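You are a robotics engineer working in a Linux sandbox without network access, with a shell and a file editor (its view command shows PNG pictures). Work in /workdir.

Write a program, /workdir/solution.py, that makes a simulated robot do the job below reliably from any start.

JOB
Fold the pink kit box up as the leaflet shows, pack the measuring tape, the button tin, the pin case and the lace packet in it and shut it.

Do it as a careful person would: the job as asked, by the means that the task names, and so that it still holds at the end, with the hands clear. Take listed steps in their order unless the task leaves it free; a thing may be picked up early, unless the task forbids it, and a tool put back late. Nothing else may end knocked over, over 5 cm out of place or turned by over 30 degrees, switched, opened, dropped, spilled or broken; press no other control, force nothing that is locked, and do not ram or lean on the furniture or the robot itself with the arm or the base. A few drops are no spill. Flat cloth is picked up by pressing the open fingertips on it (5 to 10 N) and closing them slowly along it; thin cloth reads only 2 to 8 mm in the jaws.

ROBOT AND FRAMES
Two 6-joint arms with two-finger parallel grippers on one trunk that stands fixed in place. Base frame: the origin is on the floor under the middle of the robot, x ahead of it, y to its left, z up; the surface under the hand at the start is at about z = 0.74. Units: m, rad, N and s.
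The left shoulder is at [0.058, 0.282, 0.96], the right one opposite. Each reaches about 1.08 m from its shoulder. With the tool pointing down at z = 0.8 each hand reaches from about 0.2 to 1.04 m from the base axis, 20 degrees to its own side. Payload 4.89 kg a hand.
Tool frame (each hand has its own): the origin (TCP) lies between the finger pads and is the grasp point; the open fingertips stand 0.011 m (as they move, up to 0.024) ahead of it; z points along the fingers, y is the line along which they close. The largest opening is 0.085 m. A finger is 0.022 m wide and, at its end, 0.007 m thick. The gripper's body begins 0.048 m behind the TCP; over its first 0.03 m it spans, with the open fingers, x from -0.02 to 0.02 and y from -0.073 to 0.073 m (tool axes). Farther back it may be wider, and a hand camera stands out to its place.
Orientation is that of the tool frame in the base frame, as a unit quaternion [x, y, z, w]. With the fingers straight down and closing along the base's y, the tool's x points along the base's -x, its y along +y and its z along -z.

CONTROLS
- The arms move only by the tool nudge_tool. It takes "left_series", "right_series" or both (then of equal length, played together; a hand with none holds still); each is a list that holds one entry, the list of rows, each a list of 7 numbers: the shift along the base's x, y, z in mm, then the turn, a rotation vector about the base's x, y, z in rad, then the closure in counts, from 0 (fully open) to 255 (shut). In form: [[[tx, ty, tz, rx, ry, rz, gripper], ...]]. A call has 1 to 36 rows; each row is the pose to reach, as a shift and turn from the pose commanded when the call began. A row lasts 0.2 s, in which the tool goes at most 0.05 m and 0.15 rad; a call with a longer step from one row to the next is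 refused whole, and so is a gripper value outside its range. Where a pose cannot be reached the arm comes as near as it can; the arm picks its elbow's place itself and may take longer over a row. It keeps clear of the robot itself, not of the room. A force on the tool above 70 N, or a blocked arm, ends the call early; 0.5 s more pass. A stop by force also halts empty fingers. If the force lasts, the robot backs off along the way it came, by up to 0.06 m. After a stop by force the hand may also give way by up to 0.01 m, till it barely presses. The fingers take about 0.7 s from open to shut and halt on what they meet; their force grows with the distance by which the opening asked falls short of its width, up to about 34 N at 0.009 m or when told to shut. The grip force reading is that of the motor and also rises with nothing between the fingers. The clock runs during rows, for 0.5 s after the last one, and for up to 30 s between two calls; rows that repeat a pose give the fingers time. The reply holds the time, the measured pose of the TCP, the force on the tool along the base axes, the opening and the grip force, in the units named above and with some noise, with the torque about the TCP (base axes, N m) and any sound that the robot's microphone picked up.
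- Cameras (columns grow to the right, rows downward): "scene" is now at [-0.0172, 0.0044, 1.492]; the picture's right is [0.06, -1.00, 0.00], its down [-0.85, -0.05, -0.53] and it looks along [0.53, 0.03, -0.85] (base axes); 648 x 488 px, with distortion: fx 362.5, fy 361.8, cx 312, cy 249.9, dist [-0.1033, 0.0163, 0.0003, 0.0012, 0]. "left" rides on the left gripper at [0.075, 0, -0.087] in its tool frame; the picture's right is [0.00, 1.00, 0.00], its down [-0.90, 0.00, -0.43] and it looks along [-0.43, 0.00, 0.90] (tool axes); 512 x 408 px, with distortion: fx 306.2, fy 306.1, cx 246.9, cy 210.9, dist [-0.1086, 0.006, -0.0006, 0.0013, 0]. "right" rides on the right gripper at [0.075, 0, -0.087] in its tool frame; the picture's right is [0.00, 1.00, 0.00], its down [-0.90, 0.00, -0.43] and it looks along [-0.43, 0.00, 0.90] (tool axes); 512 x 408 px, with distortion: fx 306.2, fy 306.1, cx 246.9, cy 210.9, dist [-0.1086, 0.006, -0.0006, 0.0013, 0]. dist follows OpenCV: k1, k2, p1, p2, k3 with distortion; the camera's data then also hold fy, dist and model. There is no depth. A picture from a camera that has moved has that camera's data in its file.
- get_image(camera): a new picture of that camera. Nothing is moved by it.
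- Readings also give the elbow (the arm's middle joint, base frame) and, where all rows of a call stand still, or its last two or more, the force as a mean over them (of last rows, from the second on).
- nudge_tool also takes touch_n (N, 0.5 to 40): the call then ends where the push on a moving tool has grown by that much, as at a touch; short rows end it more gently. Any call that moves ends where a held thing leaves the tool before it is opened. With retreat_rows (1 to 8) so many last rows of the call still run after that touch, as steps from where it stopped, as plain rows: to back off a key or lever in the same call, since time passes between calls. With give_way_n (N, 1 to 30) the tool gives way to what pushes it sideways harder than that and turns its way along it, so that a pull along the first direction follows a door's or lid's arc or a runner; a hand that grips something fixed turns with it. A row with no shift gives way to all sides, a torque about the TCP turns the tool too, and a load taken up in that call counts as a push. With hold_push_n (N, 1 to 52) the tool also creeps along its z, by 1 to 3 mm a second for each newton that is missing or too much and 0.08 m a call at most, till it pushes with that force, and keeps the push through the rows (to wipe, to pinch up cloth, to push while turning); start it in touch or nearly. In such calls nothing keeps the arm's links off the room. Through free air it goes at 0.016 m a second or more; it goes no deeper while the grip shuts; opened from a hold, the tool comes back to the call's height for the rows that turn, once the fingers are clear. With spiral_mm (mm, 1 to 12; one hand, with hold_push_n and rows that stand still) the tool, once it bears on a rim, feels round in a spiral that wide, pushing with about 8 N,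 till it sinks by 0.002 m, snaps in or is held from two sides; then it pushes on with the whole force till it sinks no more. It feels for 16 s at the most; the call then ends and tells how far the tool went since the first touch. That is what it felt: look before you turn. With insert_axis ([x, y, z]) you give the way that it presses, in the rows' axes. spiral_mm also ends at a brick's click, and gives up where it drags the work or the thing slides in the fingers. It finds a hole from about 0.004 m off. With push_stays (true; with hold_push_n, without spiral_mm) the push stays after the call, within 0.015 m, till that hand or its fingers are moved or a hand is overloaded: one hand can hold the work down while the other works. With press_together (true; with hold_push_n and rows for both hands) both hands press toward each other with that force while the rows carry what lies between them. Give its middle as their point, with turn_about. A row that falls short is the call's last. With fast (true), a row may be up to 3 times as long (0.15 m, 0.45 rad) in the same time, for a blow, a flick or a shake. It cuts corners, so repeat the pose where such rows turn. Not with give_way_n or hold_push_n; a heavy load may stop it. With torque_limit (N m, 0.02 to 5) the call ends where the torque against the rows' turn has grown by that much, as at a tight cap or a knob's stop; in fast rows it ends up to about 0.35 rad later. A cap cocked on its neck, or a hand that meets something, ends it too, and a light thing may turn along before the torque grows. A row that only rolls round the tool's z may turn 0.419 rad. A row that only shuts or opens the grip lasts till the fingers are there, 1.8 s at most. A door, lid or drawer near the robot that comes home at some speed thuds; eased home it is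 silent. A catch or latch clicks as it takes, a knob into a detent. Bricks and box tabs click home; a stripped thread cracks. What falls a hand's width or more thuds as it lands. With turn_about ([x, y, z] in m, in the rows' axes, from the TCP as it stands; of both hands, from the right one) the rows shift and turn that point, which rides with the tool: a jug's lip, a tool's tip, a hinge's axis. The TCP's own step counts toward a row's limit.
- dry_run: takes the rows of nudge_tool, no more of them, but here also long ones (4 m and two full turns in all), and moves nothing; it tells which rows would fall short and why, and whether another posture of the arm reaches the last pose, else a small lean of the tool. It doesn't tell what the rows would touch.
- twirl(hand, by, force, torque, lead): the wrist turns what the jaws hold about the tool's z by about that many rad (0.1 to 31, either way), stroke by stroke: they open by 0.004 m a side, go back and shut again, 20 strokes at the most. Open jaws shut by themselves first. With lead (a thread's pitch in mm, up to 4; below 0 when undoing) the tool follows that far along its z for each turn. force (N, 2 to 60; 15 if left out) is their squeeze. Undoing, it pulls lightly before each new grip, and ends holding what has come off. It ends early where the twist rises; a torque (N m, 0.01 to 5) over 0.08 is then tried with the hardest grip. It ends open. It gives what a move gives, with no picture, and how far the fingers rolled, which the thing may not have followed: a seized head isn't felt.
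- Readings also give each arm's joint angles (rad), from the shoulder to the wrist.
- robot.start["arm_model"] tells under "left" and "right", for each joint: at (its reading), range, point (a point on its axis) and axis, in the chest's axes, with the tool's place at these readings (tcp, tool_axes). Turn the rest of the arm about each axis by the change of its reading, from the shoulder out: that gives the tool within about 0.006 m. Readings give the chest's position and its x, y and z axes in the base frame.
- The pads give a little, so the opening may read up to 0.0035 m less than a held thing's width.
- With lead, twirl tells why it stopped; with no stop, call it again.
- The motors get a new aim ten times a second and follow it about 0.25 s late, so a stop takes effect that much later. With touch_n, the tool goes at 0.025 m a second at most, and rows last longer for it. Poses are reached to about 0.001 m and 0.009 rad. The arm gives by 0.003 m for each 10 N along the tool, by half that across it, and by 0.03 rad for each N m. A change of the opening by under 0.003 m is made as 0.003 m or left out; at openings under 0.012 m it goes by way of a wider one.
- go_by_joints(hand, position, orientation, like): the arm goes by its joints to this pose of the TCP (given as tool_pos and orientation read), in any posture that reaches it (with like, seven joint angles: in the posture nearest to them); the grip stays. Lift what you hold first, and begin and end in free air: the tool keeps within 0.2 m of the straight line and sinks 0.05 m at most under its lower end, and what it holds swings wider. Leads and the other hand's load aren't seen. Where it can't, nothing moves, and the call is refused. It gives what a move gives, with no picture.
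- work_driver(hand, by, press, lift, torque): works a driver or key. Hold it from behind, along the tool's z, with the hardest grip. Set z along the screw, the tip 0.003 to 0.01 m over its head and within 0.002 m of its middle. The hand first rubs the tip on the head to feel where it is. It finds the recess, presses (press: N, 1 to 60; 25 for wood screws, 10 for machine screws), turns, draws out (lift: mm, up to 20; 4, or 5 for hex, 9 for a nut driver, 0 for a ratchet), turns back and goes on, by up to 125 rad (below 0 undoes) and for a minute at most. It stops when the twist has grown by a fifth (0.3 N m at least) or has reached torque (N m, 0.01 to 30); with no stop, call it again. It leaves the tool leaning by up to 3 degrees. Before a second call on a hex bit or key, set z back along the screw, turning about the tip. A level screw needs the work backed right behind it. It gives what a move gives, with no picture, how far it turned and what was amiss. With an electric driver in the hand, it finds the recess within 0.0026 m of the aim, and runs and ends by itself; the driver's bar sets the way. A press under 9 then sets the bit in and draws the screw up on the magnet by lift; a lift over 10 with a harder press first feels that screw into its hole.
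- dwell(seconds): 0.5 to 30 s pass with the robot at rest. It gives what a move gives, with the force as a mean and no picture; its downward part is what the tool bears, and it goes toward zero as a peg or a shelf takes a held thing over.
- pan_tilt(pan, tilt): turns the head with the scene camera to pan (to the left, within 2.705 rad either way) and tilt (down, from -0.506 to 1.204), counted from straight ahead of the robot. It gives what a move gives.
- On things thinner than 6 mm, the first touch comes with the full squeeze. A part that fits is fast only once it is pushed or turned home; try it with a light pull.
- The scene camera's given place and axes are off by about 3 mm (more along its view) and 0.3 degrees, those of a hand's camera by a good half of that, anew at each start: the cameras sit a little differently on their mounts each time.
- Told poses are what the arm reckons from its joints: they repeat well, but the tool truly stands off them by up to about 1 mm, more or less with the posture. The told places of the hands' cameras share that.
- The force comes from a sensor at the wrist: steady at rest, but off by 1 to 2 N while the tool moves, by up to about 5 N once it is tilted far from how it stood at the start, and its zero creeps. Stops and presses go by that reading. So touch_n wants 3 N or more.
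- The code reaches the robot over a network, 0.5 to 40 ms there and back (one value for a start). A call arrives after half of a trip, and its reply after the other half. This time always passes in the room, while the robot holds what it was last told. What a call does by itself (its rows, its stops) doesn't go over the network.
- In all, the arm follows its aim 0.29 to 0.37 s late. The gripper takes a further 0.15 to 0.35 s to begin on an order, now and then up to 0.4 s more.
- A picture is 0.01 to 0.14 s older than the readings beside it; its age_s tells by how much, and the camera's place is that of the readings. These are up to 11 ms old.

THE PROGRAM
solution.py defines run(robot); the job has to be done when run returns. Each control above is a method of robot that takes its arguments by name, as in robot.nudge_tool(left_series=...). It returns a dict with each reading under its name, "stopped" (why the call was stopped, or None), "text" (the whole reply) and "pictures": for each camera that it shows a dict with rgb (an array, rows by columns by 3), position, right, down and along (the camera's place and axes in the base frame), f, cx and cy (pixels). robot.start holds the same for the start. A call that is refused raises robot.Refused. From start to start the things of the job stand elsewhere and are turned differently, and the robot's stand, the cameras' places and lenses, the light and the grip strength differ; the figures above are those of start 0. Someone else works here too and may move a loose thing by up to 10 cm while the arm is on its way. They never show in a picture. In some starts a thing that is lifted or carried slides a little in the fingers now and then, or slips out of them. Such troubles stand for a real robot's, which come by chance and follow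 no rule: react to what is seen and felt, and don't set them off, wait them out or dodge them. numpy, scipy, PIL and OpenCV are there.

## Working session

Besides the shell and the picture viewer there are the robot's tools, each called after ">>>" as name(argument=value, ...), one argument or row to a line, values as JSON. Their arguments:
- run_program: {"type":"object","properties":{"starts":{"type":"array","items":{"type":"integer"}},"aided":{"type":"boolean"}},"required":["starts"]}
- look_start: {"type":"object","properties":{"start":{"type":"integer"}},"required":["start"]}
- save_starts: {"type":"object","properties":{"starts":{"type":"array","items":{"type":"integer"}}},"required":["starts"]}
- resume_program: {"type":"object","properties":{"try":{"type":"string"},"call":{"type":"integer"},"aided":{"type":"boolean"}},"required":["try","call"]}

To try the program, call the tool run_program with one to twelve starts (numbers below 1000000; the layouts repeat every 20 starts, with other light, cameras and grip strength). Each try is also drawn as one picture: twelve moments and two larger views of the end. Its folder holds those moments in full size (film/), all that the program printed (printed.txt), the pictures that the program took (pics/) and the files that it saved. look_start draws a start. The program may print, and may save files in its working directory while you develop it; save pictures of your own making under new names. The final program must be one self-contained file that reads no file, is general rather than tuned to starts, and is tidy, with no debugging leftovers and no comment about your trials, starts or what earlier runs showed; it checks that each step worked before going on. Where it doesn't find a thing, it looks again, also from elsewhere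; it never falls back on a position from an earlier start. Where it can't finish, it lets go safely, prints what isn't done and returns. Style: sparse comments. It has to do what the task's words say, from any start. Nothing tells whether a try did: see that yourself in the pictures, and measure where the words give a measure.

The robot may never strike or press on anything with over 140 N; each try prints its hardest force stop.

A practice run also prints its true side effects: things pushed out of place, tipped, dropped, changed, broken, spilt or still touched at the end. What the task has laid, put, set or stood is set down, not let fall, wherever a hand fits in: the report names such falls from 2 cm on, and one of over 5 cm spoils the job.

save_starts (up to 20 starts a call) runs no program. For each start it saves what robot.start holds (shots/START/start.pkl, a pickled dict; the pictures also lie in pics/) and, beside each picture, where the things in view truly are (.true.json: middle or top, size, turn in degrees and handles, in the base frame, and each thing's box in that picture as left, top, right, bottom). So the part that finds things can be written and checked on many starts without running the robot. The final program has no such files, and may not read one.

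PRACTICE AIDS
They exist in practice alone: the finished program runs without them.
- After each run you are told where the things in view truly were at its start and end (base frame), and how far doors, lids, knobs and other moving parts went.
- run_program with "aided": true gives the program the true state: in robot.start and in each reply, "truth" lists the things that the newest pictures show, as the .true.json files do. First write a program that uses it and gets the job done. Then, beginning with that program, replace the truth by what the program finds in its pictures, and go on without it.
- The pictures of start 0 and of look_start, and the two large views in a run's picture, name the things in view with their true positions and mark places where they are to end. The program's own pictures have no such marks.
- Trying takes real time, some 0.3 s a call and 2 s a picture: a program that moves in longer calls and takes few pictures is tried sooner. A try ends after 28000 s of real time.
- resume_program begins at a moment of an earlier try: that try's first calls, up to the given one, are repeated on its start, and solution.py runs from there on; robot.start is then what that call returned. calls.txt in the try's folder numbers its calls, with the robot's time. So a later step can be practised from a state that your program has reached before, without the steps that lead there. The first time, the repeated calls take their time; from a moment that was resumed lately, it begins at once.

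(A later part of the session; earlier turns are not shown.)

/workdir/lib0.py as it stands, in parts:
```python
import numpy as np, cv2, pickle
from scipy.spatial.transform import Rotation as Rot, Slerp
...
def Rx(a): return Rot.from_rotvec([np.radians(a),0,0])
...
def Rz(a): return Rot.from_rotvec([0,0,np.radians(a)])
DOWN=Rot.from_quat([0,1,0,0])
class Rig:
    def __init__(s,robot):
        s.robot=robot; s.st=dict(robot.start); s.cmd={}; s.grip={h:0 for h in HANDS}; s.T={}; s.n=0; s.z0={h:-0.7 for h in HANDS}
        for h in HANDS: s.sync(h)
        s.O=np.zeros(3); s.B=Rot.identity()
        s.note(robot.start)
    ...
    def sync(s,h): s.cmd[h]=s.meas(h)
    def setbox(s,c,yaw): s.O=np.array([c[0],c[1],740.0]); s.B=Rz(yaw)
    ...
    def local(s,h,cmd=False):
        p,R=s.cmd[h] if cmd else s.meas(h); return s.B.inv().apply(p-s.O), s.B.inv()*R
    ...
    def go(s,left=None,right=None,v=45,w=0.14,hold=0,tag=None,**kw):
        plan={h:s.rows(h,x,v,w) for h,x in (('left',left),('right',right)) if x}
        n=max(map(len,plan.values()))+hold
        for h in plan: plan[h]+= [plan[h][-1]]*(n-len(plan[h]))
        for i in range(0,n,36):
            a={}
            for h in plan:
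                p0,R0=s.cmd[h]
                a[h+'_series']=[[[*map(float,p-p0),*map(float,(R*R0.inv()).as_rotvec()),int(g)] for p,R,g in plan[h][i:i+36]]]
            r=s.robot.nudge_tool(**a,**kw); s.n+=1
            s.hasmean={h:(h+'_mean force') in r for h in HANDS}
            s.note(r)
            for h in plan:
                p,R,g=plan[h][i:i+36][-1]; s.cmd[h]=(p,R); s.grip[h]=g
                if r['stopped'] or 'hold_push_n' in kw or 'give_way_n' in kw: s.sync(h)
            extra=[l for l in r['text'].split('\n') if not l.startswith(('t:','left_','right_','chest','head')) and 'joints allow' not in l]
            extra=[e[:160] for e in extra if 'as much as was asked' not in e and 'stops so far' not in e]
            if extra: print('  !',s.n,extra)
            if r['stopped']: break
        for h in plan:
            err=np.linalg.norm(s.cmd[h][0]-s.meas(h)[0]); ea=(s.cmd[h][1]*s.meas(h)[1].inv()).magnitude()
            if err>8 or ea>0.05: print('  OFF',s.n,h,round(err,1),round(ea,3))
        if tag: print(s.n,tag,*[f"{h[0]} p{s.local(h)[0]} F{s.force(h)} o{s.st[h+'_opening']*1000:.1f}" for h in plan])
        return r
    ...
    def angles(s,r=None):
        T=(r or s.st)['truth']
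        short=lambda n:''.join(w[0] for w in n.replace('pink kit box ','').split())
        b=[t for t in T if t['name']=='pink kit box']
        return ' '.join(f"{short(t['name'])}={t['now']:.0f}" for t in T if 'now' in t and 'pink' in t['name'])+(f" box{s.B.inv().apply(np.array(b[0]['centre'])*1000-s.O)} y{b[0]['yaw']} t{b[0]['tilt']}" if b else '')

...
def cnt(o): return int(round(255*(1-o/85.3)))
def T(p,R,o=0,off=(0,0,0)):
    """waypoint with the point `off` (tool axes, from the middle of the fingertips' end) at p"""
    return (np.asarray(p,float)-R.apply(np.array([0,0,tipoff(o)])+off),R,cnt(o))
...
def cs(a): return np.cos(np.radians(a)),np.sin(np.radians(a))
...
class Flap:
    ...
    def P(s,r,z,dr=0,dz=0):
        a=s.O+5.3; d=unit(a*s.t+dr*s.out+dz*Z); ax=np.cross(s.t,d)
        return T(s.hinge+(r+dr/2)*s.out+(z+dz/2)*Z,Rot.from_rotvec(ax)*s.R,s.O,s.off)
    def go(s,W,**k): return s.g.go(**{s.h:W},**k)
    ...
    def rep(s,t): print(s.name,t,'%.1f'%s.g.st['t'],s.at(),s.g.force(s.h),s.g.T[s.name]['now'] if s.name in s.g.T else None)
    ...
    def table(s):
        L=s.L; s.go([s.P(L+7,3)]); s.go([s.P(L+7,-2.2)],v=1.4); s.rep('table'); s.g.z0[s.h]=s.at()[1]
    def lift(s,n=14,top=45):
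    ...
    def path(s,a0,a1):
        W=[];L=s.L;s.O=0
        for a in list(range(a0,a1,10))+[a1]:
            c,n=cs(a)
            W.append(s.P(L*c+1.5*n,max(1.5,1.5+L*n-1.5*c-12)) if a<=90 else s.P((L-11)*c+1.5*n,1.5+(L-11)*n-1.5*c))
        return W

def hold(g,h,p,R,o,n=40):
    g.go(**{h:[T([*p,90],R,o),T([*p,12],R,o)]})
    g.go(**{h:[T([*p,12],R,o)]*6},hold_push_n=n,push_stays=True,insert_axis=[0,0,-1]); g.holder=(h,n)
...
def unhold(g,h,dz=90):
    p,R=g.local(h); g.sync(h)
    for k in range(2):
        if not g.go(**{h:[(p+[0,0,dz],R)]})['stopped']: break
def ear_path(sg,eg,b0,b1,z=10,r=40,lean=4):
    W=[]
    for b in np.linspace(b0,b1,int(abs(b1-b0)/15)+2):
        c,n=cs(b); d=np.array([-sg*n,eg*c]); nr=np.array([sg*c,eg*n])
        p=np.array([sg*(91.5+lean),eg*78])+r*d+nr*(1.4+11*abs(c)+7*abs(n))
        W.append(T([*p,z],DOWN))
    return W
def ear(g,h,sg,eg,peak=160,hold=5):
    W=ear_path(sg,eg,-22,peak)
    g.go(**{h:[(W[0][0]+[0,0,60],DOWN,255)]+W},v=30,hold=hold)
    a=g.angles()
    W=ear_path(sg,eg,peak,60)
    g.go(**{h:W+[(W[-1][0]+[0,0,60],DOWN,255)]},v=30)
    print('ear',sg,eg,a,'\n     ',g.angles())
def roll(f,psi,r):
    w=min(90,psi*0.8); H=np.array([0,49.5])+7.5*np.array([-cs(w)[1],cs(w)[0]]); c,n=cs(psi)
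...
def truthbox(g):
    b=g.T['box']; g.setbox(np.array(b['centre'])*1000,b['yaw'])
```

>>> run_program(
  starts=[0],
  aided=true,
)

```text
start 0: the program ran to its end; ended at 122 s after 53 calls; force stops 0; side effects: kit box is still touched; picture: runs/028_start0/film.png
truly, at the start (base frame, m): pink kit box middle [0.457, 0.212, 0.741], turned 5.0 degrees; measuring tape middle [0.346, -0.138, 0.752], turned -74.0 degrees; pink kit box inside top [0.456, 0.214, 0.743], turned 5.0 degrees; button tin middle [0.424, -0.147, 0.754], turned -102.0 degrees; pin case middle [0.498, -0.147, 0.753], turned -90.0 degrees; lace packet middle [0.572, -0.154, 0.752], turned -97.0 degrees; pink kit box right side middle [0.572, 0.222, 0.741], turned to 0.0 degrees (shut 90.0, open 0.0); pink kit box right back ear middle [0.562, 0.327, 0.741], turned to 0.0 degrees (shut 90.0, open 0.0); box leaflet middle [0.796, 0.115, 0.873], turned -98.0 degrees; pink kit box right front ear middle [0.581, 0.115, 0.741], turned to -0.0 degrees (shut 90.0, open 0.0); pink kit box right lid wing middle [0.543, 0.43, 0.741], turned to 0.0 degrees (shut 90.0, open 0.0); folded yellow t-shirt middle [0.612, -0.445, 0.771], turned -89.0 degrees; pink kit box back wall middle [0.447, 0.317, 0.741], turned to -0.0 degrees (shut 90.0, open 0.0); notions tray middle [0.46, -0.146, 0.745], turned -94.0 degrees; folded yellow t-shirt middle [0.622, -0.441, 0.75], turned -91.0 degrees; pink kit box front wall middle [0.466, 0.107, 0.741], turned to -0.0 degrees (shut 90.0, open 0.0)
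truly, at the end (base frame, m): pink kit box middle [0.459, 0.208, 0.741], turned 5.0 degrees; measuring tape middle [0.346, -0.138, 0.752], turned -74.0 degrees; pink kit box inside top [0.459, 0.21, 0.743], turned 5.0 degrees; button tin middle [0.424, -0.147, 0.754], turned -102.0 degrees; pin case middle [0.498, -0.147, 0.753], turned -90.0 degrees; lace packet middle [0.572, -0.154, 0.752], turned -97.0 degrees; pink kit box inner wall middle [0.467, 0.117, 0.802], turned to 32.4 degrees (shut 90.0, open 0.0); pink kit box back wall middle [0.45, 0.314, 0.741], turned to 0.3 degrees (shut 90.0, open 0.0); pink kit box left back ear middle [0.388, 0.283, 0.766], turned to 85.9 degrees (shut 90.0, open 0.0); pink kit box left side middle [0.368, 0.201, 0.766], turned to 88.6 degrees (shut 90.0, open 0.0); pink kit box wall top middle [0.469, 0.098, 0.782], turned to 53.7 degrees (shut 90.0, open 0.0); pink kit box right back ear middle [0.544, 0.297, 0.777], turned to 83.2 degrees (shut 90.0, open 0.0); pink kit box right side middle [0.569, 0.218, 0.757], turned to 40.7 degrees (shut 90.0, open 0.0); pink kit box front wall middle [0.468, 0.112, 0.76], turned to 51.5 degrees (shut 90.0, open 0.0); pink kit box left front ear middle [0.404, 0.123, 0.766], turned to 86.2 degrees (shut 90.0, open 0.0); pink kit box right front ear middle [0.578, 0.111, 0.757], turned to -1.4 degrees (shut 90.0, open 0.0)
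truly, parts that move: pink kit box right side turns from 90 (shut) to 0 (open) degrees: 0 at the start, 0 to 132.1 on the way, 40.7 at the end; pink kit box right back ear turns from 90 (shut) to 0 (open) degrees: 0 at the start, -0.8 to 152.6 on the way, 83.2 at the end; pink kit box right front ear turns from 90 (shut) to 0 (open) degrees: -0 at the start, -1.5 to -0 on the way, -1.4 at the end; pink kit box right lid wing turns from 90 (shut) to 0 (open) degrees: 0 at the start, 0 to 0 on the way, -0 at the end; pink kit box back wall turns from 90 (shut) to 0 (open) degrees: -0 at the start, -0 to 0.3 on the way, 0.3 at the end; pink kit box front wall turns from 90 (shut) to 0 (open) degrees: -0 at the start, -0 to 92.3 on the way, 51.5 at the end; pink kit box left side turns from 90 (shut) to 0 (open) degrees: 0 at the start, 0 to 151.6 on the way, 88.6 at the end; pink kit box left back ear turns from 90 (shut) to 0 (open) degrees: 0 at the start, -47.8 to 156.9 on the way, 85.9 at the end
s=54 wt=0 iw=-0 rfe=-0 box[0. 0. 1.] y5.0 t0 
      lfe=86 bw=0 lbe=86 ls=85 rbe=83 rs=54 fw=-0 wt=0 iw=-0 rfe=-0 box[0. 0. 1.] y5.0 t0
ear 1 -1 rs=41 rfe=-2 bw=0 lbe=86 fw=-0 ls=85 rbe=83 wt=0 lfe=86 iw=-0 box[0. 0. 1.] y5.0 t0 
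      bw=0 lbe=86 rfe=-2 ls=85 rbe=83 rs=41 fw=-0 wt=0 iw=-0 lfe=86 box[0. 0. 1.] y5.0 t0
front wall table 95.7 [106.2   0. ] [-0.9  0.4  4.1] -0.0
front wall push 100.6 [101.7   1.5] [  0.1 -12.4   3.2] -0.0
front wall lift 104.2 [72.5 59.9] [-0.7 -4.7  2.1] 26.2
iw=14 wt=18 bw=0 lbe=86 fw=26 ls=85 rbe=83 rs=41 lfe=86 rfe=-2 box[1.1 0.9 1. ] y5.0 t0
front wall up 107.7 [ 0.6 85.1] [ 0.6 -1.6  1.1] 81.0
iw=6 wt=16 bw=0 fw=81 lbe=86 ls=85 lfe=88 rbe=83 rs=41 rfe=-2 box[1.1 0.9 1. ] y5.0 t0
front wall roll30 109.2 [-16.7  84.2] [ 0.8 -3.3 -0.2] 91.3
iw=7 wt=18 bw=0 fw=91 lbe=86 ls=85 lfe=102 rbe=83 rs=41 rfe=-2 box[1.1 0.9 1. ] y5.0 t0
front wall roll60 110.6 [-32.2  72.9] [ 1.1 -2.6  3.3] 92.3
iw=13 wt=41 fw=92 bw=0 lbe=86 lfe=116 ls=84 rbe=83 rs=41 rfe=-2 box[1.1 0.9 1. ] y5.0 t0
front wall roll88 112.1 [-39.2  57.5] [-0.5 -2.1  5.6] 91.5
iw=13 wt=67 fw=92 bw=0 lfe=104 lbe=86 ls=84 rbe=83 rs=41 rfe=-2 box[1.1 0.9 1. ] y5.0 t0
front wall roll92 113.5 [-56.5  54.1] [ 0.3 -2.9  5. ] 91.4
iw=19 wt=68 fw=91 bw=0 lbe=86 lfe=106 ls=85 rbe=83 rs=41 rfe=-2 box[1.1 0.9 1. ] y5.0 t0
  OFF 47 right 9.0 0.013
front wall roll110 114.8 [-56.8  49.7] [-2.2 -7.5 18.6] 91.3
iw=31 wt=64 fw=91 bw=0 lbe=86 lfe=105 ls=86 rbe=83 rs=41 rfe=-1 box[1.1 0.9 1. ] y5.0 t0
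front wall roll130 116.0 [-56.8  31.1] [0.3 1.1 4.2] 90.5
iw=48 wt=80 fw=90 lfe=90 bw=0 lbe=86 ls=89 rbe=83 rs=41 rfe=-1 box[1.1 0.9 1. ] y5.0 t0
front wall roll150 117.3 [-50.6  20.9] [-0.6  2.1  3.6] 89.8
iw=48 wt=97 fw=90 lfe=90 bw=0 lbe=86 ls=90 rbe=83 rs=41 rfe=-1 box[1.1 0.9 1. ] y5.0 t0
front wall roll165 118.4 [-44.3  16.5] [-0.7  6.6  6.1] 89.6
iw=59 wt=98 fw=90 lfe=90 bw=0 lbe=86 ls=90 rbe=83 rs=41 rfe=-1 box[1.1 0.9 1. ] y5.0 t0
  OFF 51 right 11.3 0.025
front wall roll180 119.6 [-41.1  16.7] [-0.4 23.6  8.8] 88.7
iw=62 wt=97 fw=89 lfe=90 bw=0 lbe=86 ls=90 rbe=83 rs=41 rfe=-1 box[ 0.9 -1.1  1. ] y5.0 t0
  OFF 52 right 13.3 0.037
front wall roll190 120.7 [-37.1  16.9] [ 0.7 33.2  5.3] 88.6
iw=64 wt=95 fw=89 lfe=90 bw=0 lbe=86 ls=90 rbe=83 rs=41 rfe=-1 box[ 0.6 -4.1  1. ] y5.0 t0
  ! 53 ['stopped in row 3 (right hand): the held thing left the tool; the commanded pose is now the measured one']
iw=32 bw=0 lbe=86 ls=89 wt=54 rbe=83 rs=41 fw=52 lfe=86 rfe=-1 box[ 0.6 -4.1  1. ] y5.0 t0
```

```bash
head -32 /workdir/runs/028_start0/printed.txt | cut -c1-150
```

```text
left side table 10.7 [54.7 -0.4] [-1.7  0.3  6.4] 0.0
left side push 14.5 [48.9  0.2] [-12.6   0.8   2.4] 0.0
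left side lift 18.1 [31.6 28.4] [-10.    2.9   3.6] 47.2
left side over 26.8 [-33.9  19.2] [-4.2 -2.3  9.2] 151.6
  ! 13 ['stopped in row 6 (left hand): the held thing left the tool; the commanded pose is now the measured one']
left side rest 28.5 [12.1 44.2] [-0.3  0.3 -0.3] 88.1
28.5 [-2.0, 1.5, 40.5] fw=0 ls=88 wt=-0 lbe=-23 iw=-0 lfe=-23 rfe=0 rs=0 bw=0 llw=0 box[ 2.5 -0.2  1. ] y5.0 t0
right side push 34.9 [50.1  2.5] [13.8  3.1  0.1] 1.2
  OFF 18 left 8.3 0.022
right side lift 38.5 [33.6 33.9] [15.3 -0.7  8.7] 44.9
  ! 19 ['stopped in row 9 (left hand): the held thing left the tool; the commanded pose is now the measured one']
right side over 41.0 [-24.5  29.6] [2.1 0.  1.9] 132.1
  ! 20 ['stopped in row 6 (left hand): the held thing left the tool; the commanded pose is now the measured one']
right side rest 42.6 [ 9.5 39.4] [-0.5 -0.3  0.1] 79.8
42.6 [-4.8, 1.2, 40.8] rs=80 fw=0 wt=-0 rbe=-0 iw=-0 ls=88 rfe=-0 lfe=-23 bw=0 lbe=-23 box[ 0.5 -0.   1. ] y5.0 t0
ear 1 1 rbe=153 fw=0 rs=66 wt=-0 bw=0 iw=-0 ls=88 rfe=-0 lfe=-23 rlw=-0 box[ 0.5 -0.   1. ] y5.0 t0 
      fw=0 rbe=83 wt=-0 iw=-0 ls=88 bw=0 lfe=-23 rfe=-0 rs=54 rlw=-0 box[ 0.5 -0.   1. ] y5.0 t0
ear -1 1 lbe=157 fw=0 ls=84 wt=-0 bw=0 iw=-0 lfe=-23 rfe=-0 rs=54 rbe=83 box[ 1.5 -0.1  1. ] y5.0 t0 
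      fw=0 lbe=86 wt=-0 iw=-0 ls=83 bw=0 lfe=-23 rfe=-0 rs=54 llw=0 box[ 1.5 -0.1  1. ] y5.0 t0
  ! 26 ['stopped in row 2 (right hand): the held thing left the tool; the commanded pose is now the measured one']
63.2 fw=0 wt=-0 ls=83 lfe=-23 rfe=-0 rs=54 iw=-0 lbe=86 rbe=83 bw=0 box[ 1.5 -0.1  1. ] y5.0 t0
ear -1 -1 lfe=157 ls=85 bw=0 lbe=86 fw=-0 rbe=83 rs=54 wt=0 iw=-0 rfe=-0 box[0. 0. 1.] y5.0 t0 
      lfe=86 bw=0 lbe=86 ls=85 rbe=83 rs=54 fw=-0 wt=0 iw=-0 rfe=-0 box[0. 0. 1.] y5.0 t0
ear 1 -1 rs=41 rfe=-2 bw=0 lbe=86 fw=-0 ls=85 rbe=83 wt=0 lfe=86 iw=-0 box[0. 0. 1.] y5.0 t0 
      bw=0 lbe=86 rfe=-2 ls=85 rbe=83 rs=41 fw=-0 wt=0 iw=-0 lfe=86 box[0. 0. 1.] y5.0 t0
front wall table 95.7 [106.2   0. ] [-0.9  0.4  4.1] -0.0
front wall push 100.6 [101.7   1.5] [  0.1 -12.4   3.2] -0.0
front wall lift 104.2 [72.5 59.9] [-0.7 -4.7  2.1] 26.2
iw=14 wt=18 bw=0 lbe=86 fw=26 ls=85 rbe=83 rs=41 lfe=86 rfe=-2 box[1.1 0.9 1. ] y5.0 t0
front wall up 107.7 [ 0.6 85.1] [ 0.6 -1.6  1.1] 81.0
iw=6 wt=16 bw=0 fw=81 lbe=86 ls=85 lfe=88 rbe=83 rs=41 rfe=-2 box[1.1 0.9 1. ] y5.0 t0
front wall roll30 109.2 [-16.7  84.2] [ 0.8 -3.3 -0.2] 91.3
```

```bash
cd /workdir; python3 - <<'EOF'
s=open('lib0.py').read()
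s=s.replace("        W=[];L=s.L;s.O=0","        W=[];L=s.L")
s=s.replace("        for i in range(0,n,36):\n            a={}","        i=0\n        while i<n:\n            a={}")
s=s.replace("""            if r['stopped']: break
""","""            if r['stopped'] and 'held thing' in r['stopped']: i+=int(re.search(r'row (\\d+)',r['stopped'])[1])-1; continue
            if r['stopped']: break
            i+=36
""")
s=s.replace("import numpy as np, cv2, pickle","import numpy as np, cv2, pickle, re")
s=s.replace("extra=[e[:160] for","extra=[e[:100] for")
s=s.replace("    p,R=g.local(h); g.sync(h)\n    for k in range(2):\n        if not g.go(**{h:[(p+[0,0,dz],R)]})['stopped']: break","    p,R=g.local(h); g.sync(h); g.go(**{h:[(p+[0,0,dz],R,g.grip[h]-25)]})")
s=s.replace("""    a=g.angles()
    W=ear_path(sg,eg,peak,60)
    g.go(**{h:W+[(W[-1][0]+[0,0,60],DOWN,255)]},v=30)
    print('ear',sg,eg,a,'\\n     ',g.angles())""","""    W=ear_path(sg,eg,peak,65)[::2]
    g.go(**{h:W+[(W[-1][0]+[0,0,60],DOWN,255)]},v=30)
    print('ear',sg,eg,g.angles())""")
open('lib0.py','w').write(s)
EOF
cat > e.py <<'EOF'
def run(robot):
    g=Rig(robot); g.setbox([456.5,212],5.0)
    RH=Rx(35)*Rz(90)*DOWN
    g.go(left=[T([-160,25,100],DOWN,40)],right=[T([0,-45,120],RH,60)])
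    hold(g,'right',(0,-45),RH,60,40)
    for name,sg in [('left side',-1),('right side',1)]:
        f=Flap(g,'left',name,(sg*139.5,28),(sg,0),48,DOWN)
        f.go([f.P(55,80)])
        if sg<0: f.table()
        f.lift()
        f.go(f.path(91,159),v=10,hold=26); f.rep('over')
        f.go(f.path(70,159)[::-2]+[f.P(25,80)],v=20); f.rep('rest')
    for sg in (1,-1): ear(g,'left',sg,1,152,8)
    g.go(left=[T([-50,150,150],DOWN)])
    unhold(g,'right')
    print(g.st['t'],g.angles()); truthbox(g)
    LH=Rx(-35)*Rz(-90)*DOWN
    g.go(right=[T([-110,-115,100],DOWN)],left=[T([0,15,120],LH,50)])
    hold(g,'left',(0,15),LH,50,40)
    for sg in (-1,1):
        ear(g,'right',sg,-1,150,8)
        g.go(right=[T([sg*116,-50,70],DOWN),T([sg*116,-50,32],DOWN),T([sg*101,-50,32],DOWN)],v=25,hold=2,tag='nudge'); print(g.angles())
        g.go(right=[T([sg*116,-50,32],DOWN),T([sg*116,-70,70],DOWN)]); print(g.angles())
    f=Flap(g,'right','front wall',(0,-182),(0,-1),100.5,Rz(90)*DOWN)
    f.go([f.P(108,70)]); f.table(); f.lift(n=10,top=40); f.O=0
    f.go([f.P(100*cs(a)[0],100*cs(a)[1]-15) for a in (50,60,70,80)]+[f.P(0,85)],v=8); f.rep('up'); print(g.n,g.angles())
    for r,z in [(-25,86),(-42,86),(-55,82),(-62,70),(-64,58),(-64,50),(-63,42),(-61,34),(-55,25),(-47,17),(-42,17),(-36,19)]:
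        f.go([f.P(r,z)],v=5); f.rep('roll %d'%g.n); print(g.angles()[:70])
EOF
cat lib0.py e.py > solution.py
```

```text
(no output)
```

>>> run_program(
  starts=[0],
  aided=true,
)

```text
start 0: the program ran to its end; ended at 138 s after 63 calls; force stops 1, the hardest at 70 N; side effects: kit box is still touched; picture: runs/029_start0/film.png
truly, at the start (base frame, m): pink kit box middle [0.457, 0.212, 0.741], turned 5.0 degrees; measuring tape middle [0.346, -0.138, 0.752], turned -74.0 degrees; pink kit box inside top [0.456, 0.214, 0.743], turned 5.0 degrees; button tin middle [0.424, -0.147, 0.754], turned -102.0 degrees; pin case middle [0.498, -0.147, 0.753], turned -90.0 degrees; lace packet middle [0.572, -0.154, 0.752], turned -97.0 degrees; pink kit box right side middle [0.572, 0.222, 0.741], turned to 0.0 degrees (shut 90.0, open 0.0); pink kit box right back ear middle [0.562, 0.327, 0.741], turned to 0.0 degrees (shut 90.0, open 0.0); box leaflet middle [0.796, 0.115, 0.873], turned -98.0 degrees; pink kit box right front ear middle [0.581, 0.115, 0.741], turned to -0.0 degrees (shut 90.0, open 0.0); pink kit box right lid wing middle [0.543, 0.43, 0.741], turned to 0.0 degrees (shut 90.0, open 0.0); folded yellow t-shirt middle [0.612, -0.445, 0.771], turned -89.0 degrees; pink kit box back wall middle [0.447, 0.317, 0.741], turned to -0.0 degrees (shut 90.0, open 0.0); notions tray middle [0.46, -0.146, 0.745], turned -94.0 degrees; folded yellow t-shirt middle [0.622, -0.441, 0.75], turned -91.0 degrees; pink kit box front wall middle [0.466, 0.107, 0.741], turned to -0.0 degrees (shut 90.0, open 0.0)
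truly, at the end (base frame, m): pink kit box middle [0.492, 0.228, 0.741], turned 16.0 degrees; measuring tape middle [0.346, -0.138, 0.752], turned -74.0 degrees; pink kit box inside top [0.491, 0.23, 0.743], turned 16.0 degrees; button tin middle [0.424, -0.147, 0.754], turned -102.0 degrees; pin case middle [0.498, -0.147, 0.753], turned -90.0 degrees; lace packet middle [0.572, -0.154, 0.752], turned -97.0 degrees; pink kit box left side middle [0.403, 0.203, 0.766], turned to 87.7 degrees (shut 90.0, open 0.0); pink kit box left back ear middle [0.407, 0.288, 0.766], turned to 84.8 degrees (shut 90.0, open 0.0); pink kit box left front ear middle [0.425, 0.098, 0.765], turned to -14.3 degrees (shut 90.0, open 0.0); pink kit box front wall middle [0.521, 0.126, 0.742], turned to -0.0 degrees (shut 90.0, open 0.0); pink kit box back wall middle [0.463, 0.33, 0.741], turned to 0.2 degrees (shut 90.0, open 0.0); pink kit box wall top middle [0.528, 0.1, 0.743], turned to 22.0 degrees (shut 90.0, open 0.0); pink kit box right back ear middle [0.535, 0.324, 0.769], turned to 84.6 degrees (shut 90.0, open 0.0); pink kit box inner wall middle [0.535, 0.076, 0.752], turned to -1.2 degrees (shut 90.0, open 0.0); pink kit box right side middle [0.583, 0.254, 0.765], turned to 82.5 degrees (shut 90.0, open 0.0); pink kit box right front ear middle [0.62, 0.154, 0.764], turned to -16.5 degrees (shut 90.0, open 0.0)
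truly, parts that move: pink kit box right side turns from 90 (shut) to 0 (open) degrees: 0 at the start, 0 to 149.4 on the way, 82.5 at the end; pink kit box right back ear turns from 90 (shut) to 0 (open) degrees: 0 at the start, -38.8 to 155.7 on the way, 84.6 at the end; pink kit box right front ear turns from 90 (shut) to 0 (open) degrees: -0 at the start, -38.8 to -0 on the way, -16.5 at the end; pink kit box right lid wing turns from 90 (shut) to 0 (open) degrees: 0 at the start, 0 to 0 on the way, 0 at the end; pink kit box back wall turns from 90 (shut) to 0 (open) degrees: -0 at the start, -0 to 0.2 on the way, 0.2 at the end; pink kit box front wall turns from 90 (shut) to 0 (open) degrees: -0 at the start, -0 to 14.5 on the way, -0 at the end; pink kit box left side turns from 90 (shut) to 0 (open) degrees: 0 at the start, 0 to 152 on the way, 87.7 at the end; pink kit box left back ear turns from 90 (shut) to 0 (open) degrees: 0 at the start, -49.4 to 155.4 on the way, 84.8 at the end
 10.9  1. ] y15.0 t0
ear 1 -1 ls=88 lbe=85 bw=0 wt=-0 fw=0 iw=-0 rbe=85 rfe=-17 lfe=-12 rs=82 box[35.1 11.   1. ] y15.0 t0
35 nudge r p[100.6 -49.3  56. ] F[ 0.3  0.3 -0.1] o0.0
ls=88 lbe=85 rfe=-17 fw=0 rs=82 bw=0 wt=-0 rbe=85 iw=-0 lfe=-12 box[35.1 11.   1. ] y15.0 t0
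ls=88 lbe=85 rfe=-17 bw=0 fw=0 rbe=85 wt=-0 rs=82 iw=-0 lfe=-12 box[35.1 11.   1. ] y15.0 t0
front wall table 99.3 [106.4   0.1] [-1.5 -1.5  7.7] 0.1
rehold [-3.6, -4.1, 38.0]
front wall push 104.8 [99.4  1.2] [ 1.  -9.5  0.8] -0.0
front wall lift 108.5 [73.2 58.6] [0.1 0.1 0. ] 0.6
front wall push 114.4 [101.    0.1] [  1.  -14.9   1.6] 0.3
front wall lift 118.0 [72.3 58.1] [-2.1 -4.1  0.5] 14.5
  ! 50 ['stopped in row 4 (right hand): the held thing left the tool; the commanded pose is now the measured ']
front wall up 122.2 [-0.1 84.5] [0.1 0.3 0.7] -0.0
51 ls=88 lbe=85 bw=0 lfe=-14 rbe=85 fw=-0 wt=22 rs=82 iw=-1 rfe=-16 box[36.3 12.9  1. ] y16.0 t0
front wall roll 52 124.0 [-25.2  86.4] [ 0.6 -0.3  0.3] -0.0
ls=88 lbe=85 bw=0 lfe=-14 rbe=85 fw=-0 rs=82 wt=22 iw=-1 rfe=-16 box[3
front wall roll 53 125.5 [-41.9  85.7] [0.1 0.3 0. ] -0.0
ls=88 lbe=85 bw=0 lfe=-14 rbe=85 rs=82 fw=-0 wt=22 iw=-1 rfe=-16 box[3
front wall roll 54 127.7 [-55.   82.7] [0.1 0.2 0.5] -0.0
ls=88 lbe=85 bw=0 rbe=85 lfe=-14 rs=82 fw=-0 wt=22 iw=-1 rfe=-16 box[3
front wall roll 55 129.1 [-61.9  70.6] [-0.1  0.   0.3] -0.0
ls=88 lbe=85 bw=0 rbe=85 lfe=-14 fw=-0 rs=82 wt=22 iw=-1 rfe=-16 box[3
front wall roll 56 130.3 [-63.9  58.9] [ 0.5  0.6 -0.2] -0.0
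ls=88 lbe=85 bw=0 lfe=-14 rbe=85 fw=-0 rs=82 wt=22 iw=-1 rfe=-16 box[3
front wall roll 57 131.4 [-63.5  50.6] [0.6 0.4 0.2] -0.0
ls=88 lbe=85 bw=0 lfe=-14 fw=-0 rbe=85 rs=82 wt=22 iw=-1 rfe=-16 box[3
front wall roll 58 132.4 [-63.2  42.2] [0.2 0.3 0.2] -0.0
ls=88 lbe=85 bw=0 lfe=-14 fw=-0 rbe=85 rs=82 wt=22 iw=-1 rfe=-16 box[3
front wall roll 59 133.5 [-60.5  34.8] [0.  0.3 0.1] -0.0
ls=88 lbe=85 bw=0 lfe=-14 fw=-0 rbe=85 wt=22 rs=82 iw=-1 rfe=-16 box[3
front wall roll 60 134.8 [-54.4  25.6] [-0.4  0.3  0.1] -0.0
ls=88 lbe=85 lfe=-14 bw=0 fw=-0 wt=22 rbe=85 rs=82 iw=-1 rfe=-16 box[3
front wall roll 61 136.0 [-46.9  18. ] [-0.1  0.5  0.8] -0.0
ls=88 lbe=85 lfe=-14 fw=-0 bw=0 wt=22 rbe=85 iw=-1 rs=82 rfe=-16 box[3
front wall roll 62 136.9 [-41.5  17.7] [-0.1  0.2 -0.1] -0.0
ls=88 lbe=85 lfe=-14 fw=-0 bw=0 wt=22 rbe=85 iw=-1 rs=82 rfe=-16 box[3
front wall roll 63 137.9 [-36.1  19.7] [-0.2  0.7 -0.2] -0.0
ls=88 lbe=85 lfe=-14 fw=-0 bw=0 wt=22 rbe=85 iw=-1 rs=82 rfe=-16 box[3
```

```bash
head -22 /workdir/runs/029_start0/printed.txt | cut -c1-150
```

```text
left side table 10.7 [54.7 -0.4] [-1.7  0.3  6.4] 0.0
left side push 14.5 [48.9  0.2] [-12.6   0.8   2.4] 0.0
left side lift 18.1 [31.6 28.4] [-10.    2.9   3.6] 47.2
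left side over 26.0 [-34.   19.2] [-6.   0.2 12. ] 152.0
left side rest 28.2 [25.  79.7] [-0.1 -0.4 -0.2] 87.6
right side push 34.5 [49.7  1.9] [13.1  2.3 -0.2] 1.6
right side lift 38.1 [31.3 30.7] [9.1 0.5 3.8] 50.6
right side over 46.0 [-31.2  20.7] [ 5.4  0.3 12.7] 149.4
right side rest 48.2 [25.  80.3] [-0.6 -0.3 -0.2] 86.1
ear 1 1 fw=1 rbe=85 wt=-0 iw=-0 ls=88 rs=83 bw=0 lfe=-24 rfe=-17 rlw=0 box[ 0.5 -0.   1. ] y6.0 t0
ear -1 1 fw=1 lbe=85 wt=-0 iw=-0 ls=84 rs=82 bw=0 rfe=-17 lfe=-23 llw=0 box[ 1.5 -0.1  1. ] y5.0 t0
  OFF 25 right 18.2 0.019
67.0 fw=1 wt=-0 ls=84 rs=82 lfe=-23 rfe=-17 iw=-0 lbe=85 rbe=85 bw=0 box[ 0.5 -0.   1. ] y5.0 t0
  OFF 26 right 17.9 0.017
  ! 29 ['stopped in row 6 (right hand): the force on the tool passed its limit at 70 N (the readings are from']
ear -1 -1 ls=88 lbe=85 lfe=-12 bw=0 rbe=85 rs=82 fw=0 wt=-0 iw=-0 rfe=-17 box[36.1 10.9  1. ] y15.0 t0
31 nudge r p[-101.   -49.1   56.2] F[0.2 0.2 0.3] o0.0
ls=88 lbe=85 lfe=-12 bw=0 rbe=85 rs=82 fw=0 wt=-0 rfe=-17 iw=-0 box[36.1 10.9  1. ] y15.0 t0
ls=88 lbe=85 bw=0 lfe=-12 rbe=85 rs=82 fw=0 wt=-0 rfe=-17 iw=-0 box[36.1 10.9  1. ] y15.0 t0
ear 1 -1 ls=88 lbe=85 bw=0 wt=-0 fw=0 iw=-0 rbe=85 rfe=-17 lfe=-12 rs=82 box[35.1 11.   1. ] y15.0 t0
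35 nudge r p[100.6 -49.3  56. ] F[ 0.3  0.3 -0.1] o0.0
ls=88 lbe=85 rfe=-17 fw=0 rs=82 bw=0 wt=-0 rbe=85 iw=-0 lfe=-12 box[35.1 11.   1. ] y15.0 t0
```

```bash
cd /workdir; python3 - <<'EOF'
s=open('lib0.py').read()
s=s.replace("""            if err>8 or ea>0.05: print('  OFF',s.n,h,round(err,1),round(ea,3))""","""            if (err>2.5 or ea>0.03) and np.linalg.norm(s.st[h+'_contact_force'])<2+err*0.5: print('  SYNC',s.n,h,round(err,1),round(ea,3)); s.sync(h)""")
s=s.replace("            if r['stopped']: break\n","            if r['stopped'] and 'limit' in r['stopped'] and s.strict: raise SystemExit\n            if r['stopped']: break\n")
s=s.replace("s.T={}; s.n=0;","s.T={}; s.n=0; s.strict=True;")
s=s.replace("L=s.L; s.go([s.P(L+7,3)]); s.go([s.P(L+7,-2.2)],v=1.4);","L=s.L; s.go([s.P(L+7,3)]); s.g.strict=False; s.go([s.P(L+7,-2.2)],v=1.4); s.g.strict=True;")
open('lib0.py','w').write(s)
s=open('e.py').read()
open('e_sides.py','w').write(s)
a=s.index("    RH=Rx(35)"); b=s.index("    unhold(g")
s=s[:a]+"    g.grip={'left':255,'right':cnt(60)}\n"+s[b:]
open('e.py','w').write(s)
EOF
cat lib0.py e.py > solution.py; sed -n 22,26p runs/029_start0/calls.txt
```

```text
22 62.2 s nudge_tool
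23 64.1 s nudge_tool
24 65.3 s nudge_tool
25 67.0 s nudge_tool
26 70.1 s nudge_tool
```

>>> resume_program(
  try="029_start0",
  call=24,
  aided=true,
)

```text
start 0: the program ran to its end; ended at 130 s after 33 calls; force stops 0; side effects: kit box is still touched; kit box inner is still touched; picture: runs/030_start0/film.png
truly, at the start (base frame, m): pink kit box middle [0.457, 0.212, 0.741], turned 5.0 degrees; measuring tape middle [0.346, -0.138, 0.752], turned -74.0 degrees; pink kit box inside top [0.456, 0.214, 0.743], turned 5.0 degrees; button tin middle [0.424, -0.147, 0.754], turned -102.0 degrees; pin case middle [0.498, -0.147, 0.753], turned -90.0 degrees; lace packet middle [0.572, -0.154, 0.752], turned -97.0 degrees; pink kit box right side middle [0.572, 0.222, 0.741], turned to 0.0 degrees (shut 90.0, open 0.0); pink kit box right back ear middle [0.562, 0.327, 0.741], turned to 0.0 degrees (shut 90.0, open 0.0); box leaflet middle [0.796, 0.115, 0.873], turned -98.0 degrees; pink kit box right front ear middle [0.581, 0.115, 0.741], turned to -0.0 degrees (shut 90.0, open 0.0); pink kit box right lid wing middle [0.543, 0.43, 0.741], turned to 0.0 degrees (shut 90.0, open 0.0); folded yellow t-shirt middle [0.612, -0.445, 0.771], turned -89.0 degrees; pink kit box back wall middle [0.447, 0.317, 0.741], turned to -0.0 degrees (shut 90.0, open 0.0); notions tray middle [0.46, -0.146, 0.745], turned -94.0 degrees; folded yellow t-shirt middle [0.622, -0.441, 0.75], turned -91.0 degrees; pink kit box front wall middle [0.466, 0.107, 0.741], turned to -0.0 degrees (shut 90.0, open 0.0)
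truly, at the end (base frame, m): pink kit box middle [0.458, 0.213, 0.741], turned 5.0 degrees; measuring tape middle [0.346, -0.138, 0.752], turned -74.0 degrees; pink kit box inside top [0.458, 0.215, 0.743], turned 5.0 degrees; button tin middle [0.424, -0.147, 0.754], turned -102.0 degrees; pin case middle [0.498, -0.147, 0.753], turned -90.0 degrees; lace packet middle [0.572, -0.154, 0.752], turned -97.0 degrees; pink kit box inner wall middle [0.465, 0.146, 0.767], turned to 61.8 degrees (shut 90.0, open 0.0); pink kit box wall top middle [0.466, 0.134, 0.789], turned to 97.0 degrees (shut 90.0, open 0.0); pink kit box front wall middle [0.466, 0.131, 0.766], turned to 88.7 degrees (shut 90.0, open 0.0); pink kit box right front ear middle [0.528, 0.141, 0.765], turned to 89.5 degrees (shut 90.0, open 0.0); pink kit box back wall middle [0.448, 0.318, 0.741], turned to 0.2 degrees (shut 90.0, open 0.0); pink kit box right back ear middle [0.515, 0.299, 0.765], turned to 85.0 degrees (shut 90.0, open 0.0); pink kit box left back ear middle [0.386, 0.287, 0.765], turned to 84.8 degrees (shut 90.0, open 0.0); pink kit box right side middle [0.549, 0.222, 0.766], turned to 90.1 degrees (shut 90.0, open 0.0); pink kit box left side middle [0.367, 0.204, 0.766], turned to 90.1 degrees (shut 90.0, open 0.0); pink kit box lid middle [0.439, 0.418, 0.742], turned to -0.2 degrees (shut 90.0, open 0.0)
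truly, parts that move: pink kit box right side turns from 90 (shut) to 0 (open) degrees: 0 at the start, 0 to 149.4 on the way, 90.1 at the end; pink kit box right back ear turns from 90 (shut) to 0 (open) degrees: 0 at the start, -38.8 to 155.7 on the way, 85 at the end; pink kit box right front ear turns from 90 (shut) to 0 (open) degrees: -0 at the start, -38.8 to 152.5 on the way, 89.5 at the end; pink kit box right lid wing turns from 90 (shut) to 0 (open) degrees: 0 at the start, 0 to 0 on the way, 0 at the end; pink kit box back wall turns from 90 (shut) to 0 (open) degrees: -0 at the start, -0 to 0.2 on the way, 0.2 at the end; pink kit box front wall turns from 90 (shut) to 0 (open) degrees: -0 at the start, -0 to 90.6 on the way, 88.7 at the end; pink kit box left side turns from 90 (shut) to 0 (open) degrees: 0 at the start, 0 to 152 on the way, 90.1 at the end; pink kit box left back ear turns from 90 (shut) to 0 (open) degrees: 0 at the start, -49.4 to 155.4 on the way, 84.8 at the end
.5] o0.0
ls=92 lfe=84 bw=0 lbe=85 rbe=85 rs=82 fw=-0 wt=0 iw=-0 rfe=-17 box[0. 0. 1.] y5.0 t0
bw=0 lbe=85 rbe=85 lfe=84 ls=88 rs=82 fw=-0 wt=0 rfe=-17 iw=-0 box[0. 0. 1.] y5.0 t0
ear 1 -1 rfe=85 bw=0 lbe=85 rbe=85 ls=88 rs=83 fw=-0 wt=0 iw=-0 lfe=84 box[0. 0. 1.] y5.0 t0
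11 nudge r p[102.9 -49.   56.7] F[ 4.4  0.8 -0. ] o0.0
rs=92 rfe=85 bw=0 rbe=85 lbe=85 ls=88 lfe=84 fw=-0 wt=0 iw=-0 box[0. 0. 1.] y5.0 t0
bw=0 rbe=85 lbe=85 rfe=85 rs=87 ls=88 lfe=84 fw=-0 wt=0 iw=-0 box[0. 0. 1.] y5.0 t0
front wall table 103.7 [107.2  -0. ] [-1.1 -2.6  5.6] -0.0
front wall push 107.6 [101.3   1.4] [  0.2 -15.    3.2] -0.0
front wall lift 111.3 [72.5 59.5] [-0.8 -5.   1.6] 25.1
  ! 20 ['stopped in row 11 (right hand): the held thing left the tool; the commanded pose is now the measured']
front wall up 115.4 [ 0.3 85.1] [ 1.  -1.4  1.3] 77.2
21 iw=7 wt=24 bw=0 rbe=85 fw=77 lbe=85 rs=86 ls=86 lfe=88 rfe=88 box[0.1 1.  1. ] y5.0 t0
front wall roll 22 117.3 [-24.2  86. ] [-0.7 -3.2  0.6] 90.6
iw=9 wt=27 bw=0 rbe=85 fw=91 lbe=85 rs=86 ls=86 lfe=90 rfe=91 box[0.1 
front wall roll 23 118.7 [-41.8  86.7] [ 0.2 -1.7  3. ] 90.6
iw=12 wt=35 bw=0 rbe=85 lbe=85 fw=91 rs=86 ls=86 lfe=91 rfe=91 box[0.1
front wall roll 24 120.0 [-55.4  82.9] [ 0.3 -1.7  3.1] 90.6
iw=12 wt=41 bw=0 rbe=85 lbe=85 fw=91 rs=86 ls=86 lfe=91 rfe=92 box[0.1
front wall roll 25 121.2 [-62.7  71.6] [-1.2 -1.2  3.3] 90.6
iw=12 wt=55 bw=0 rbe=85 lbe=85 fw=91 rs=86 ls=86 lfe=93 rfe=93 box[0.1
front wall roll 26 122.5 [-65.1  59.5] [-0.8  0.8  3.5] 88.6
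iw=12 wt=71 fw=89 bw=0 rbe=85 lbe=85 rs=87 ls=87 lfe=92 rfe=92 box[0.1
front wall roll 27 123.5 [-65.  52.] [1.2 1.1 3.8] 87.7
iw=12 wt=80 fw=88 bw=0 rbe=85 lbe=85 lfe=91 rfe=92 rs=88 ls=88 box[0.1
front wall roll 28 124.6 [-64.4  43.4] [2.  1.2 3.2] 87.6
iw=12 wt=91 fw=88 bw=0 rbe=85 lbe=85 lfe=91 rfe=91 rs=89 ls=89 box[0.1
front wall roll 29 125.7 [-62.7  36.3] [-0.7  1.2  4.7] 87.4
iw=17 wt=97 fw=87 bw=0 rbe=85 lbe=85 lfe=90 rfe=90 rs=90 ls=90 box[0.1
front wall roll 30 126.9 [-57.7  26.9] [-0.4  5.6  2.5] 87.9
iw=33 wt=97 fw=88 lfe=90 rfe=90 bw=0 rbe=85 lbe=85 rs=90 ls=90 box[0.1
front wall roll 31 128.2 [-49.6  18.7] [-0.6  3.4  3.2] 88.4
iw=50 wt=98 fw=88 lfe=90 rfe=90 bw=0 rbe=85 lbe=85 rs=90 ls=90 box[0.1
front wall roll 32 129.1 [-44.2  16.7] [0.4 5.1 0.2] 88.7
iw=59 wt=97 fw=89 lfe=90 rfe=90 bw=0 rbe=85 lbe=85 rs=90 ls=90 box[0.1
front wall roll 33 130.1 [-41.4  19.6] [ 0.7 12.5 -0.4] 88.7
iw=62 wt=97 fw=89 lfe=90 rfe=90 bw=0 rbe=85 lbe=85 rs=90 ls=90 box[0.1
```

```bash
cd /workdir; cp e.py e_front.py; tail -3 runs/030_start0/calls.txt; cat > e.py <<'EOF'
def run(robot):
    g=Rig(robot); g.setbox([457.5,212],5.0); g.grip={'left':cnt(50),'right':255}; g.holder=('left',40)
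    f=Flap(g,'right','front wall',(0,-182),(0,-1),100.5,Rz(90)*DOWN); f.O=0
    g.cmd['right']=g.W(*f.P(-36-0.8,19)[:2]); f.rep('start')
    for r,z in [(-34,20.5),(-31,22),(-28,23.5),(-25,25),(-22,26),(-19,26)]:
        f.go([f.P(r,z)],v=3); f.rep('roll %d'%g.n); A=g.angles(); print(A[:50],A[-30:],g.st['left_contact_force'])
        if g.T['inner wall']['now']>80: break
    f.go([f.P(-45,20),f.P(-45,100)]); print(g.angles())
EOF
cat lib0.py e.py > solution.py
```

```text
55 128.2 s nudge_tool
56 129.1 s nudge_tool
57 130.1 s nudge_tool
```

>>> resume_program(
  try="030_start0",
  call=57,
  aided=true,
)

```text
start 0: the program crashed; ended at 130 s after 0 calls; force stops 0; side effects: kit box is still touched; kit box inner is still touched; picture: runs/031_start0/film.png
truly, at the start (base frame, m): pink kit box middle [0.457, 0.212, 0.741], turned 5.0 degrees; measuring tape middle [0.346, -0.138, 0.752], turned -74.0 degrees; pink kit box inside top [0.456, 0.214, 0.743], turned 5.0 degrees; button tin middle [0.424, -0.147, 0.754], turned -102.0 degrees; pin case middle [0.498, -0.147, 0.753], turned -90.0 degrees; lace packet middle [0.572, -0.154, 0.752], turned -97.0 degrees; pink kit box right side middle [0.572, 0.222, 0.741], turned to 0.0 degrees (shut 90.0, open 0.0); pink kit box right back ear middle [0.562, 0.327, 0.741], turned to 0.0 degrees (shut 90.0, open 0.0); box leaflet middle [0.796, 0.115, 0.873], turned -98.0 degrees; pink kit box right front ear middle [0.581, 0.115, 0.741], turned to -0.0 degrees (shut 90.0, open 0.0); pink kit box right lid wing middle [0.543, 0.43, 0.741], turned to 0.0 degrees (shut 90.0, open 0.0); folded yellow t-shirt middle [0.612, -0.445, 0.771], turned -89.0 degrees; pink kit box back wall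 middle [0.447, 0.317, 0.741], turned to -0.0 degrees (shut 90.0, open 0.0); notions tray middle [0.46, -0.146, 0.745], turned -94.0 degrees; folded yellow t-shirt middle [0.622, -0.441, 0.75], turned -91.0 degrees; pink kit box front wall middle [0.466, 0.107, 0.741], turned to -0.0 degrees (shut 90.0, open 0.0)
truly, at the end (base frame, m): pink kit box middle [0.458, 0.213, 0.741], turned 5.0 degrees; measuring tape middle [0.346, -0.138, 0.752], turned -74.0 degrees; pink kit box inside top [0.458, 0.215, 0.743], turned 5.0 degrees; button tin middle [0.424, -0.147, 0.754], turned -102.0 degrees; pin case middle [0.498, -0.147, 0.753], turned -90.0 degrees; lace packet middle [0.572, -0.154, 0.752], turned -97.0 degrees; pink kit box inner wall middle [0.465, 0.146, 0.767], turned to 61.8 degrees (shut 90.0, open 0.0); pink kit box wall top middle [0.466, 0.134, 0.789], turned to 97.0 degrees (shut 90.0, open 0.0); pink kit box front wall middle [0.466, 0.131, 0.766], turned to 88.7 degrees (shut 90.0, open 0.0); pink kit box right front ear middle [0.528, 0.141, 0.765], turned to 89.5 degrees (shut 90.0, open 0.0); pink kit box back wall middle [0.448, 0.318, 0.741], turned to 0.2 degrees (shut 90.0, open 0.0); pink kit box right back ear middle [0.515, 0.299, 0.765], turned to 85.0 degrees (shut 90.0, open 0.0); pink kit box left back ear middle [0.386, 0.287, 0.765], turned to 84.8 degrees (shut 90.0, open 0.0); pink kit box right side middle [0.549, 0.222, 0.766], turned to 90.1 degrees (shut 90.0, open 0.0); pink kit box left side middle [0.367, 0.204, 0.766], turned to 90.1 degrees (shut 90.0, open 0.0); pink kit box lid middle [0.439, 0.418, 0.742], turned to -0.2 degrees (shut 90.0, open 0.0)
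truly, parts that move: pink kit box right side turns from 90 (shut) to 0 (open) degrees: 0 at the start, 0 to 92 on the way, 90.1 at the end; pink kit box right back ear turns from 90 (shut) to 0 (open) degrees: 0 at the start, 0 to 85.1 on the way, 85 at the end; pink kit box right front ear turns from 90 (shut) to 0 (open) degrees: -0 at the start, -16.8 to 152.5 on the way, 89.5 at the end; pink kit box right lid wing turns from 90 (shut) to 0 (open) degrees: 0 at the start, 0 to 0 on the way, 0 at the end; pink kit box back wall turns from 90 (shut) to 0 (open) degrees: -0 at the start, -0 to 0.2 on the way, 0.2 at the end; pink kit box front wall turns from 90 (shut) to 0 (open) degrees: -0 at the start, -0 to 90.6 on the way, 88.7 at the end; pink kit box wall top turns from 90 (shut) to 0 (open) degrees: -0 at the start, -0 to 97.5 on the way, 97 at the end; pink kit box inner wall turns from 90 (shut) to 0 (open) degrees: -0 at the start, -0 to 61.8 on the way, 61.8 at the end
Traceback (most recent call last):
  File "solution.py", line 154, in run
    g.cmd['right']=g.W(*f.P(-36-0.8,19)[:2]); f.rep('start')
                                              ~~~~~^^^^^^^^^
  File "solution.py", line 97, in rep
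    def rep(s,t): print(s.name,t,'%.1f'%s.g.st['t'],s.at(),s.g.force(s.h),s.g.T[s.name]['now'] if s.name in s.g.T else None)
                                                           ~~~~~~~~~^^^^^
  File "solution.py", line 28, in force
    def force(s,h): return s.B.inv().apply(s.st.get(h+'_mean force') if s.hasmean.get(h) else s.st[h+'_contact_force'])
                                                                        ^^^^^^^^^
AttributeError: 'Rig' object has no attribute 'hasmean'
```

```bash
cd /workdir; sed -i 's/s.T={}; s.n=0; s.strict=True;/s.T={}; s.n=0; s.hasmean={}; s.strict=True;/' lib0.py; cat lib0.py e.py > solution.py
```

```text
(no output)
```

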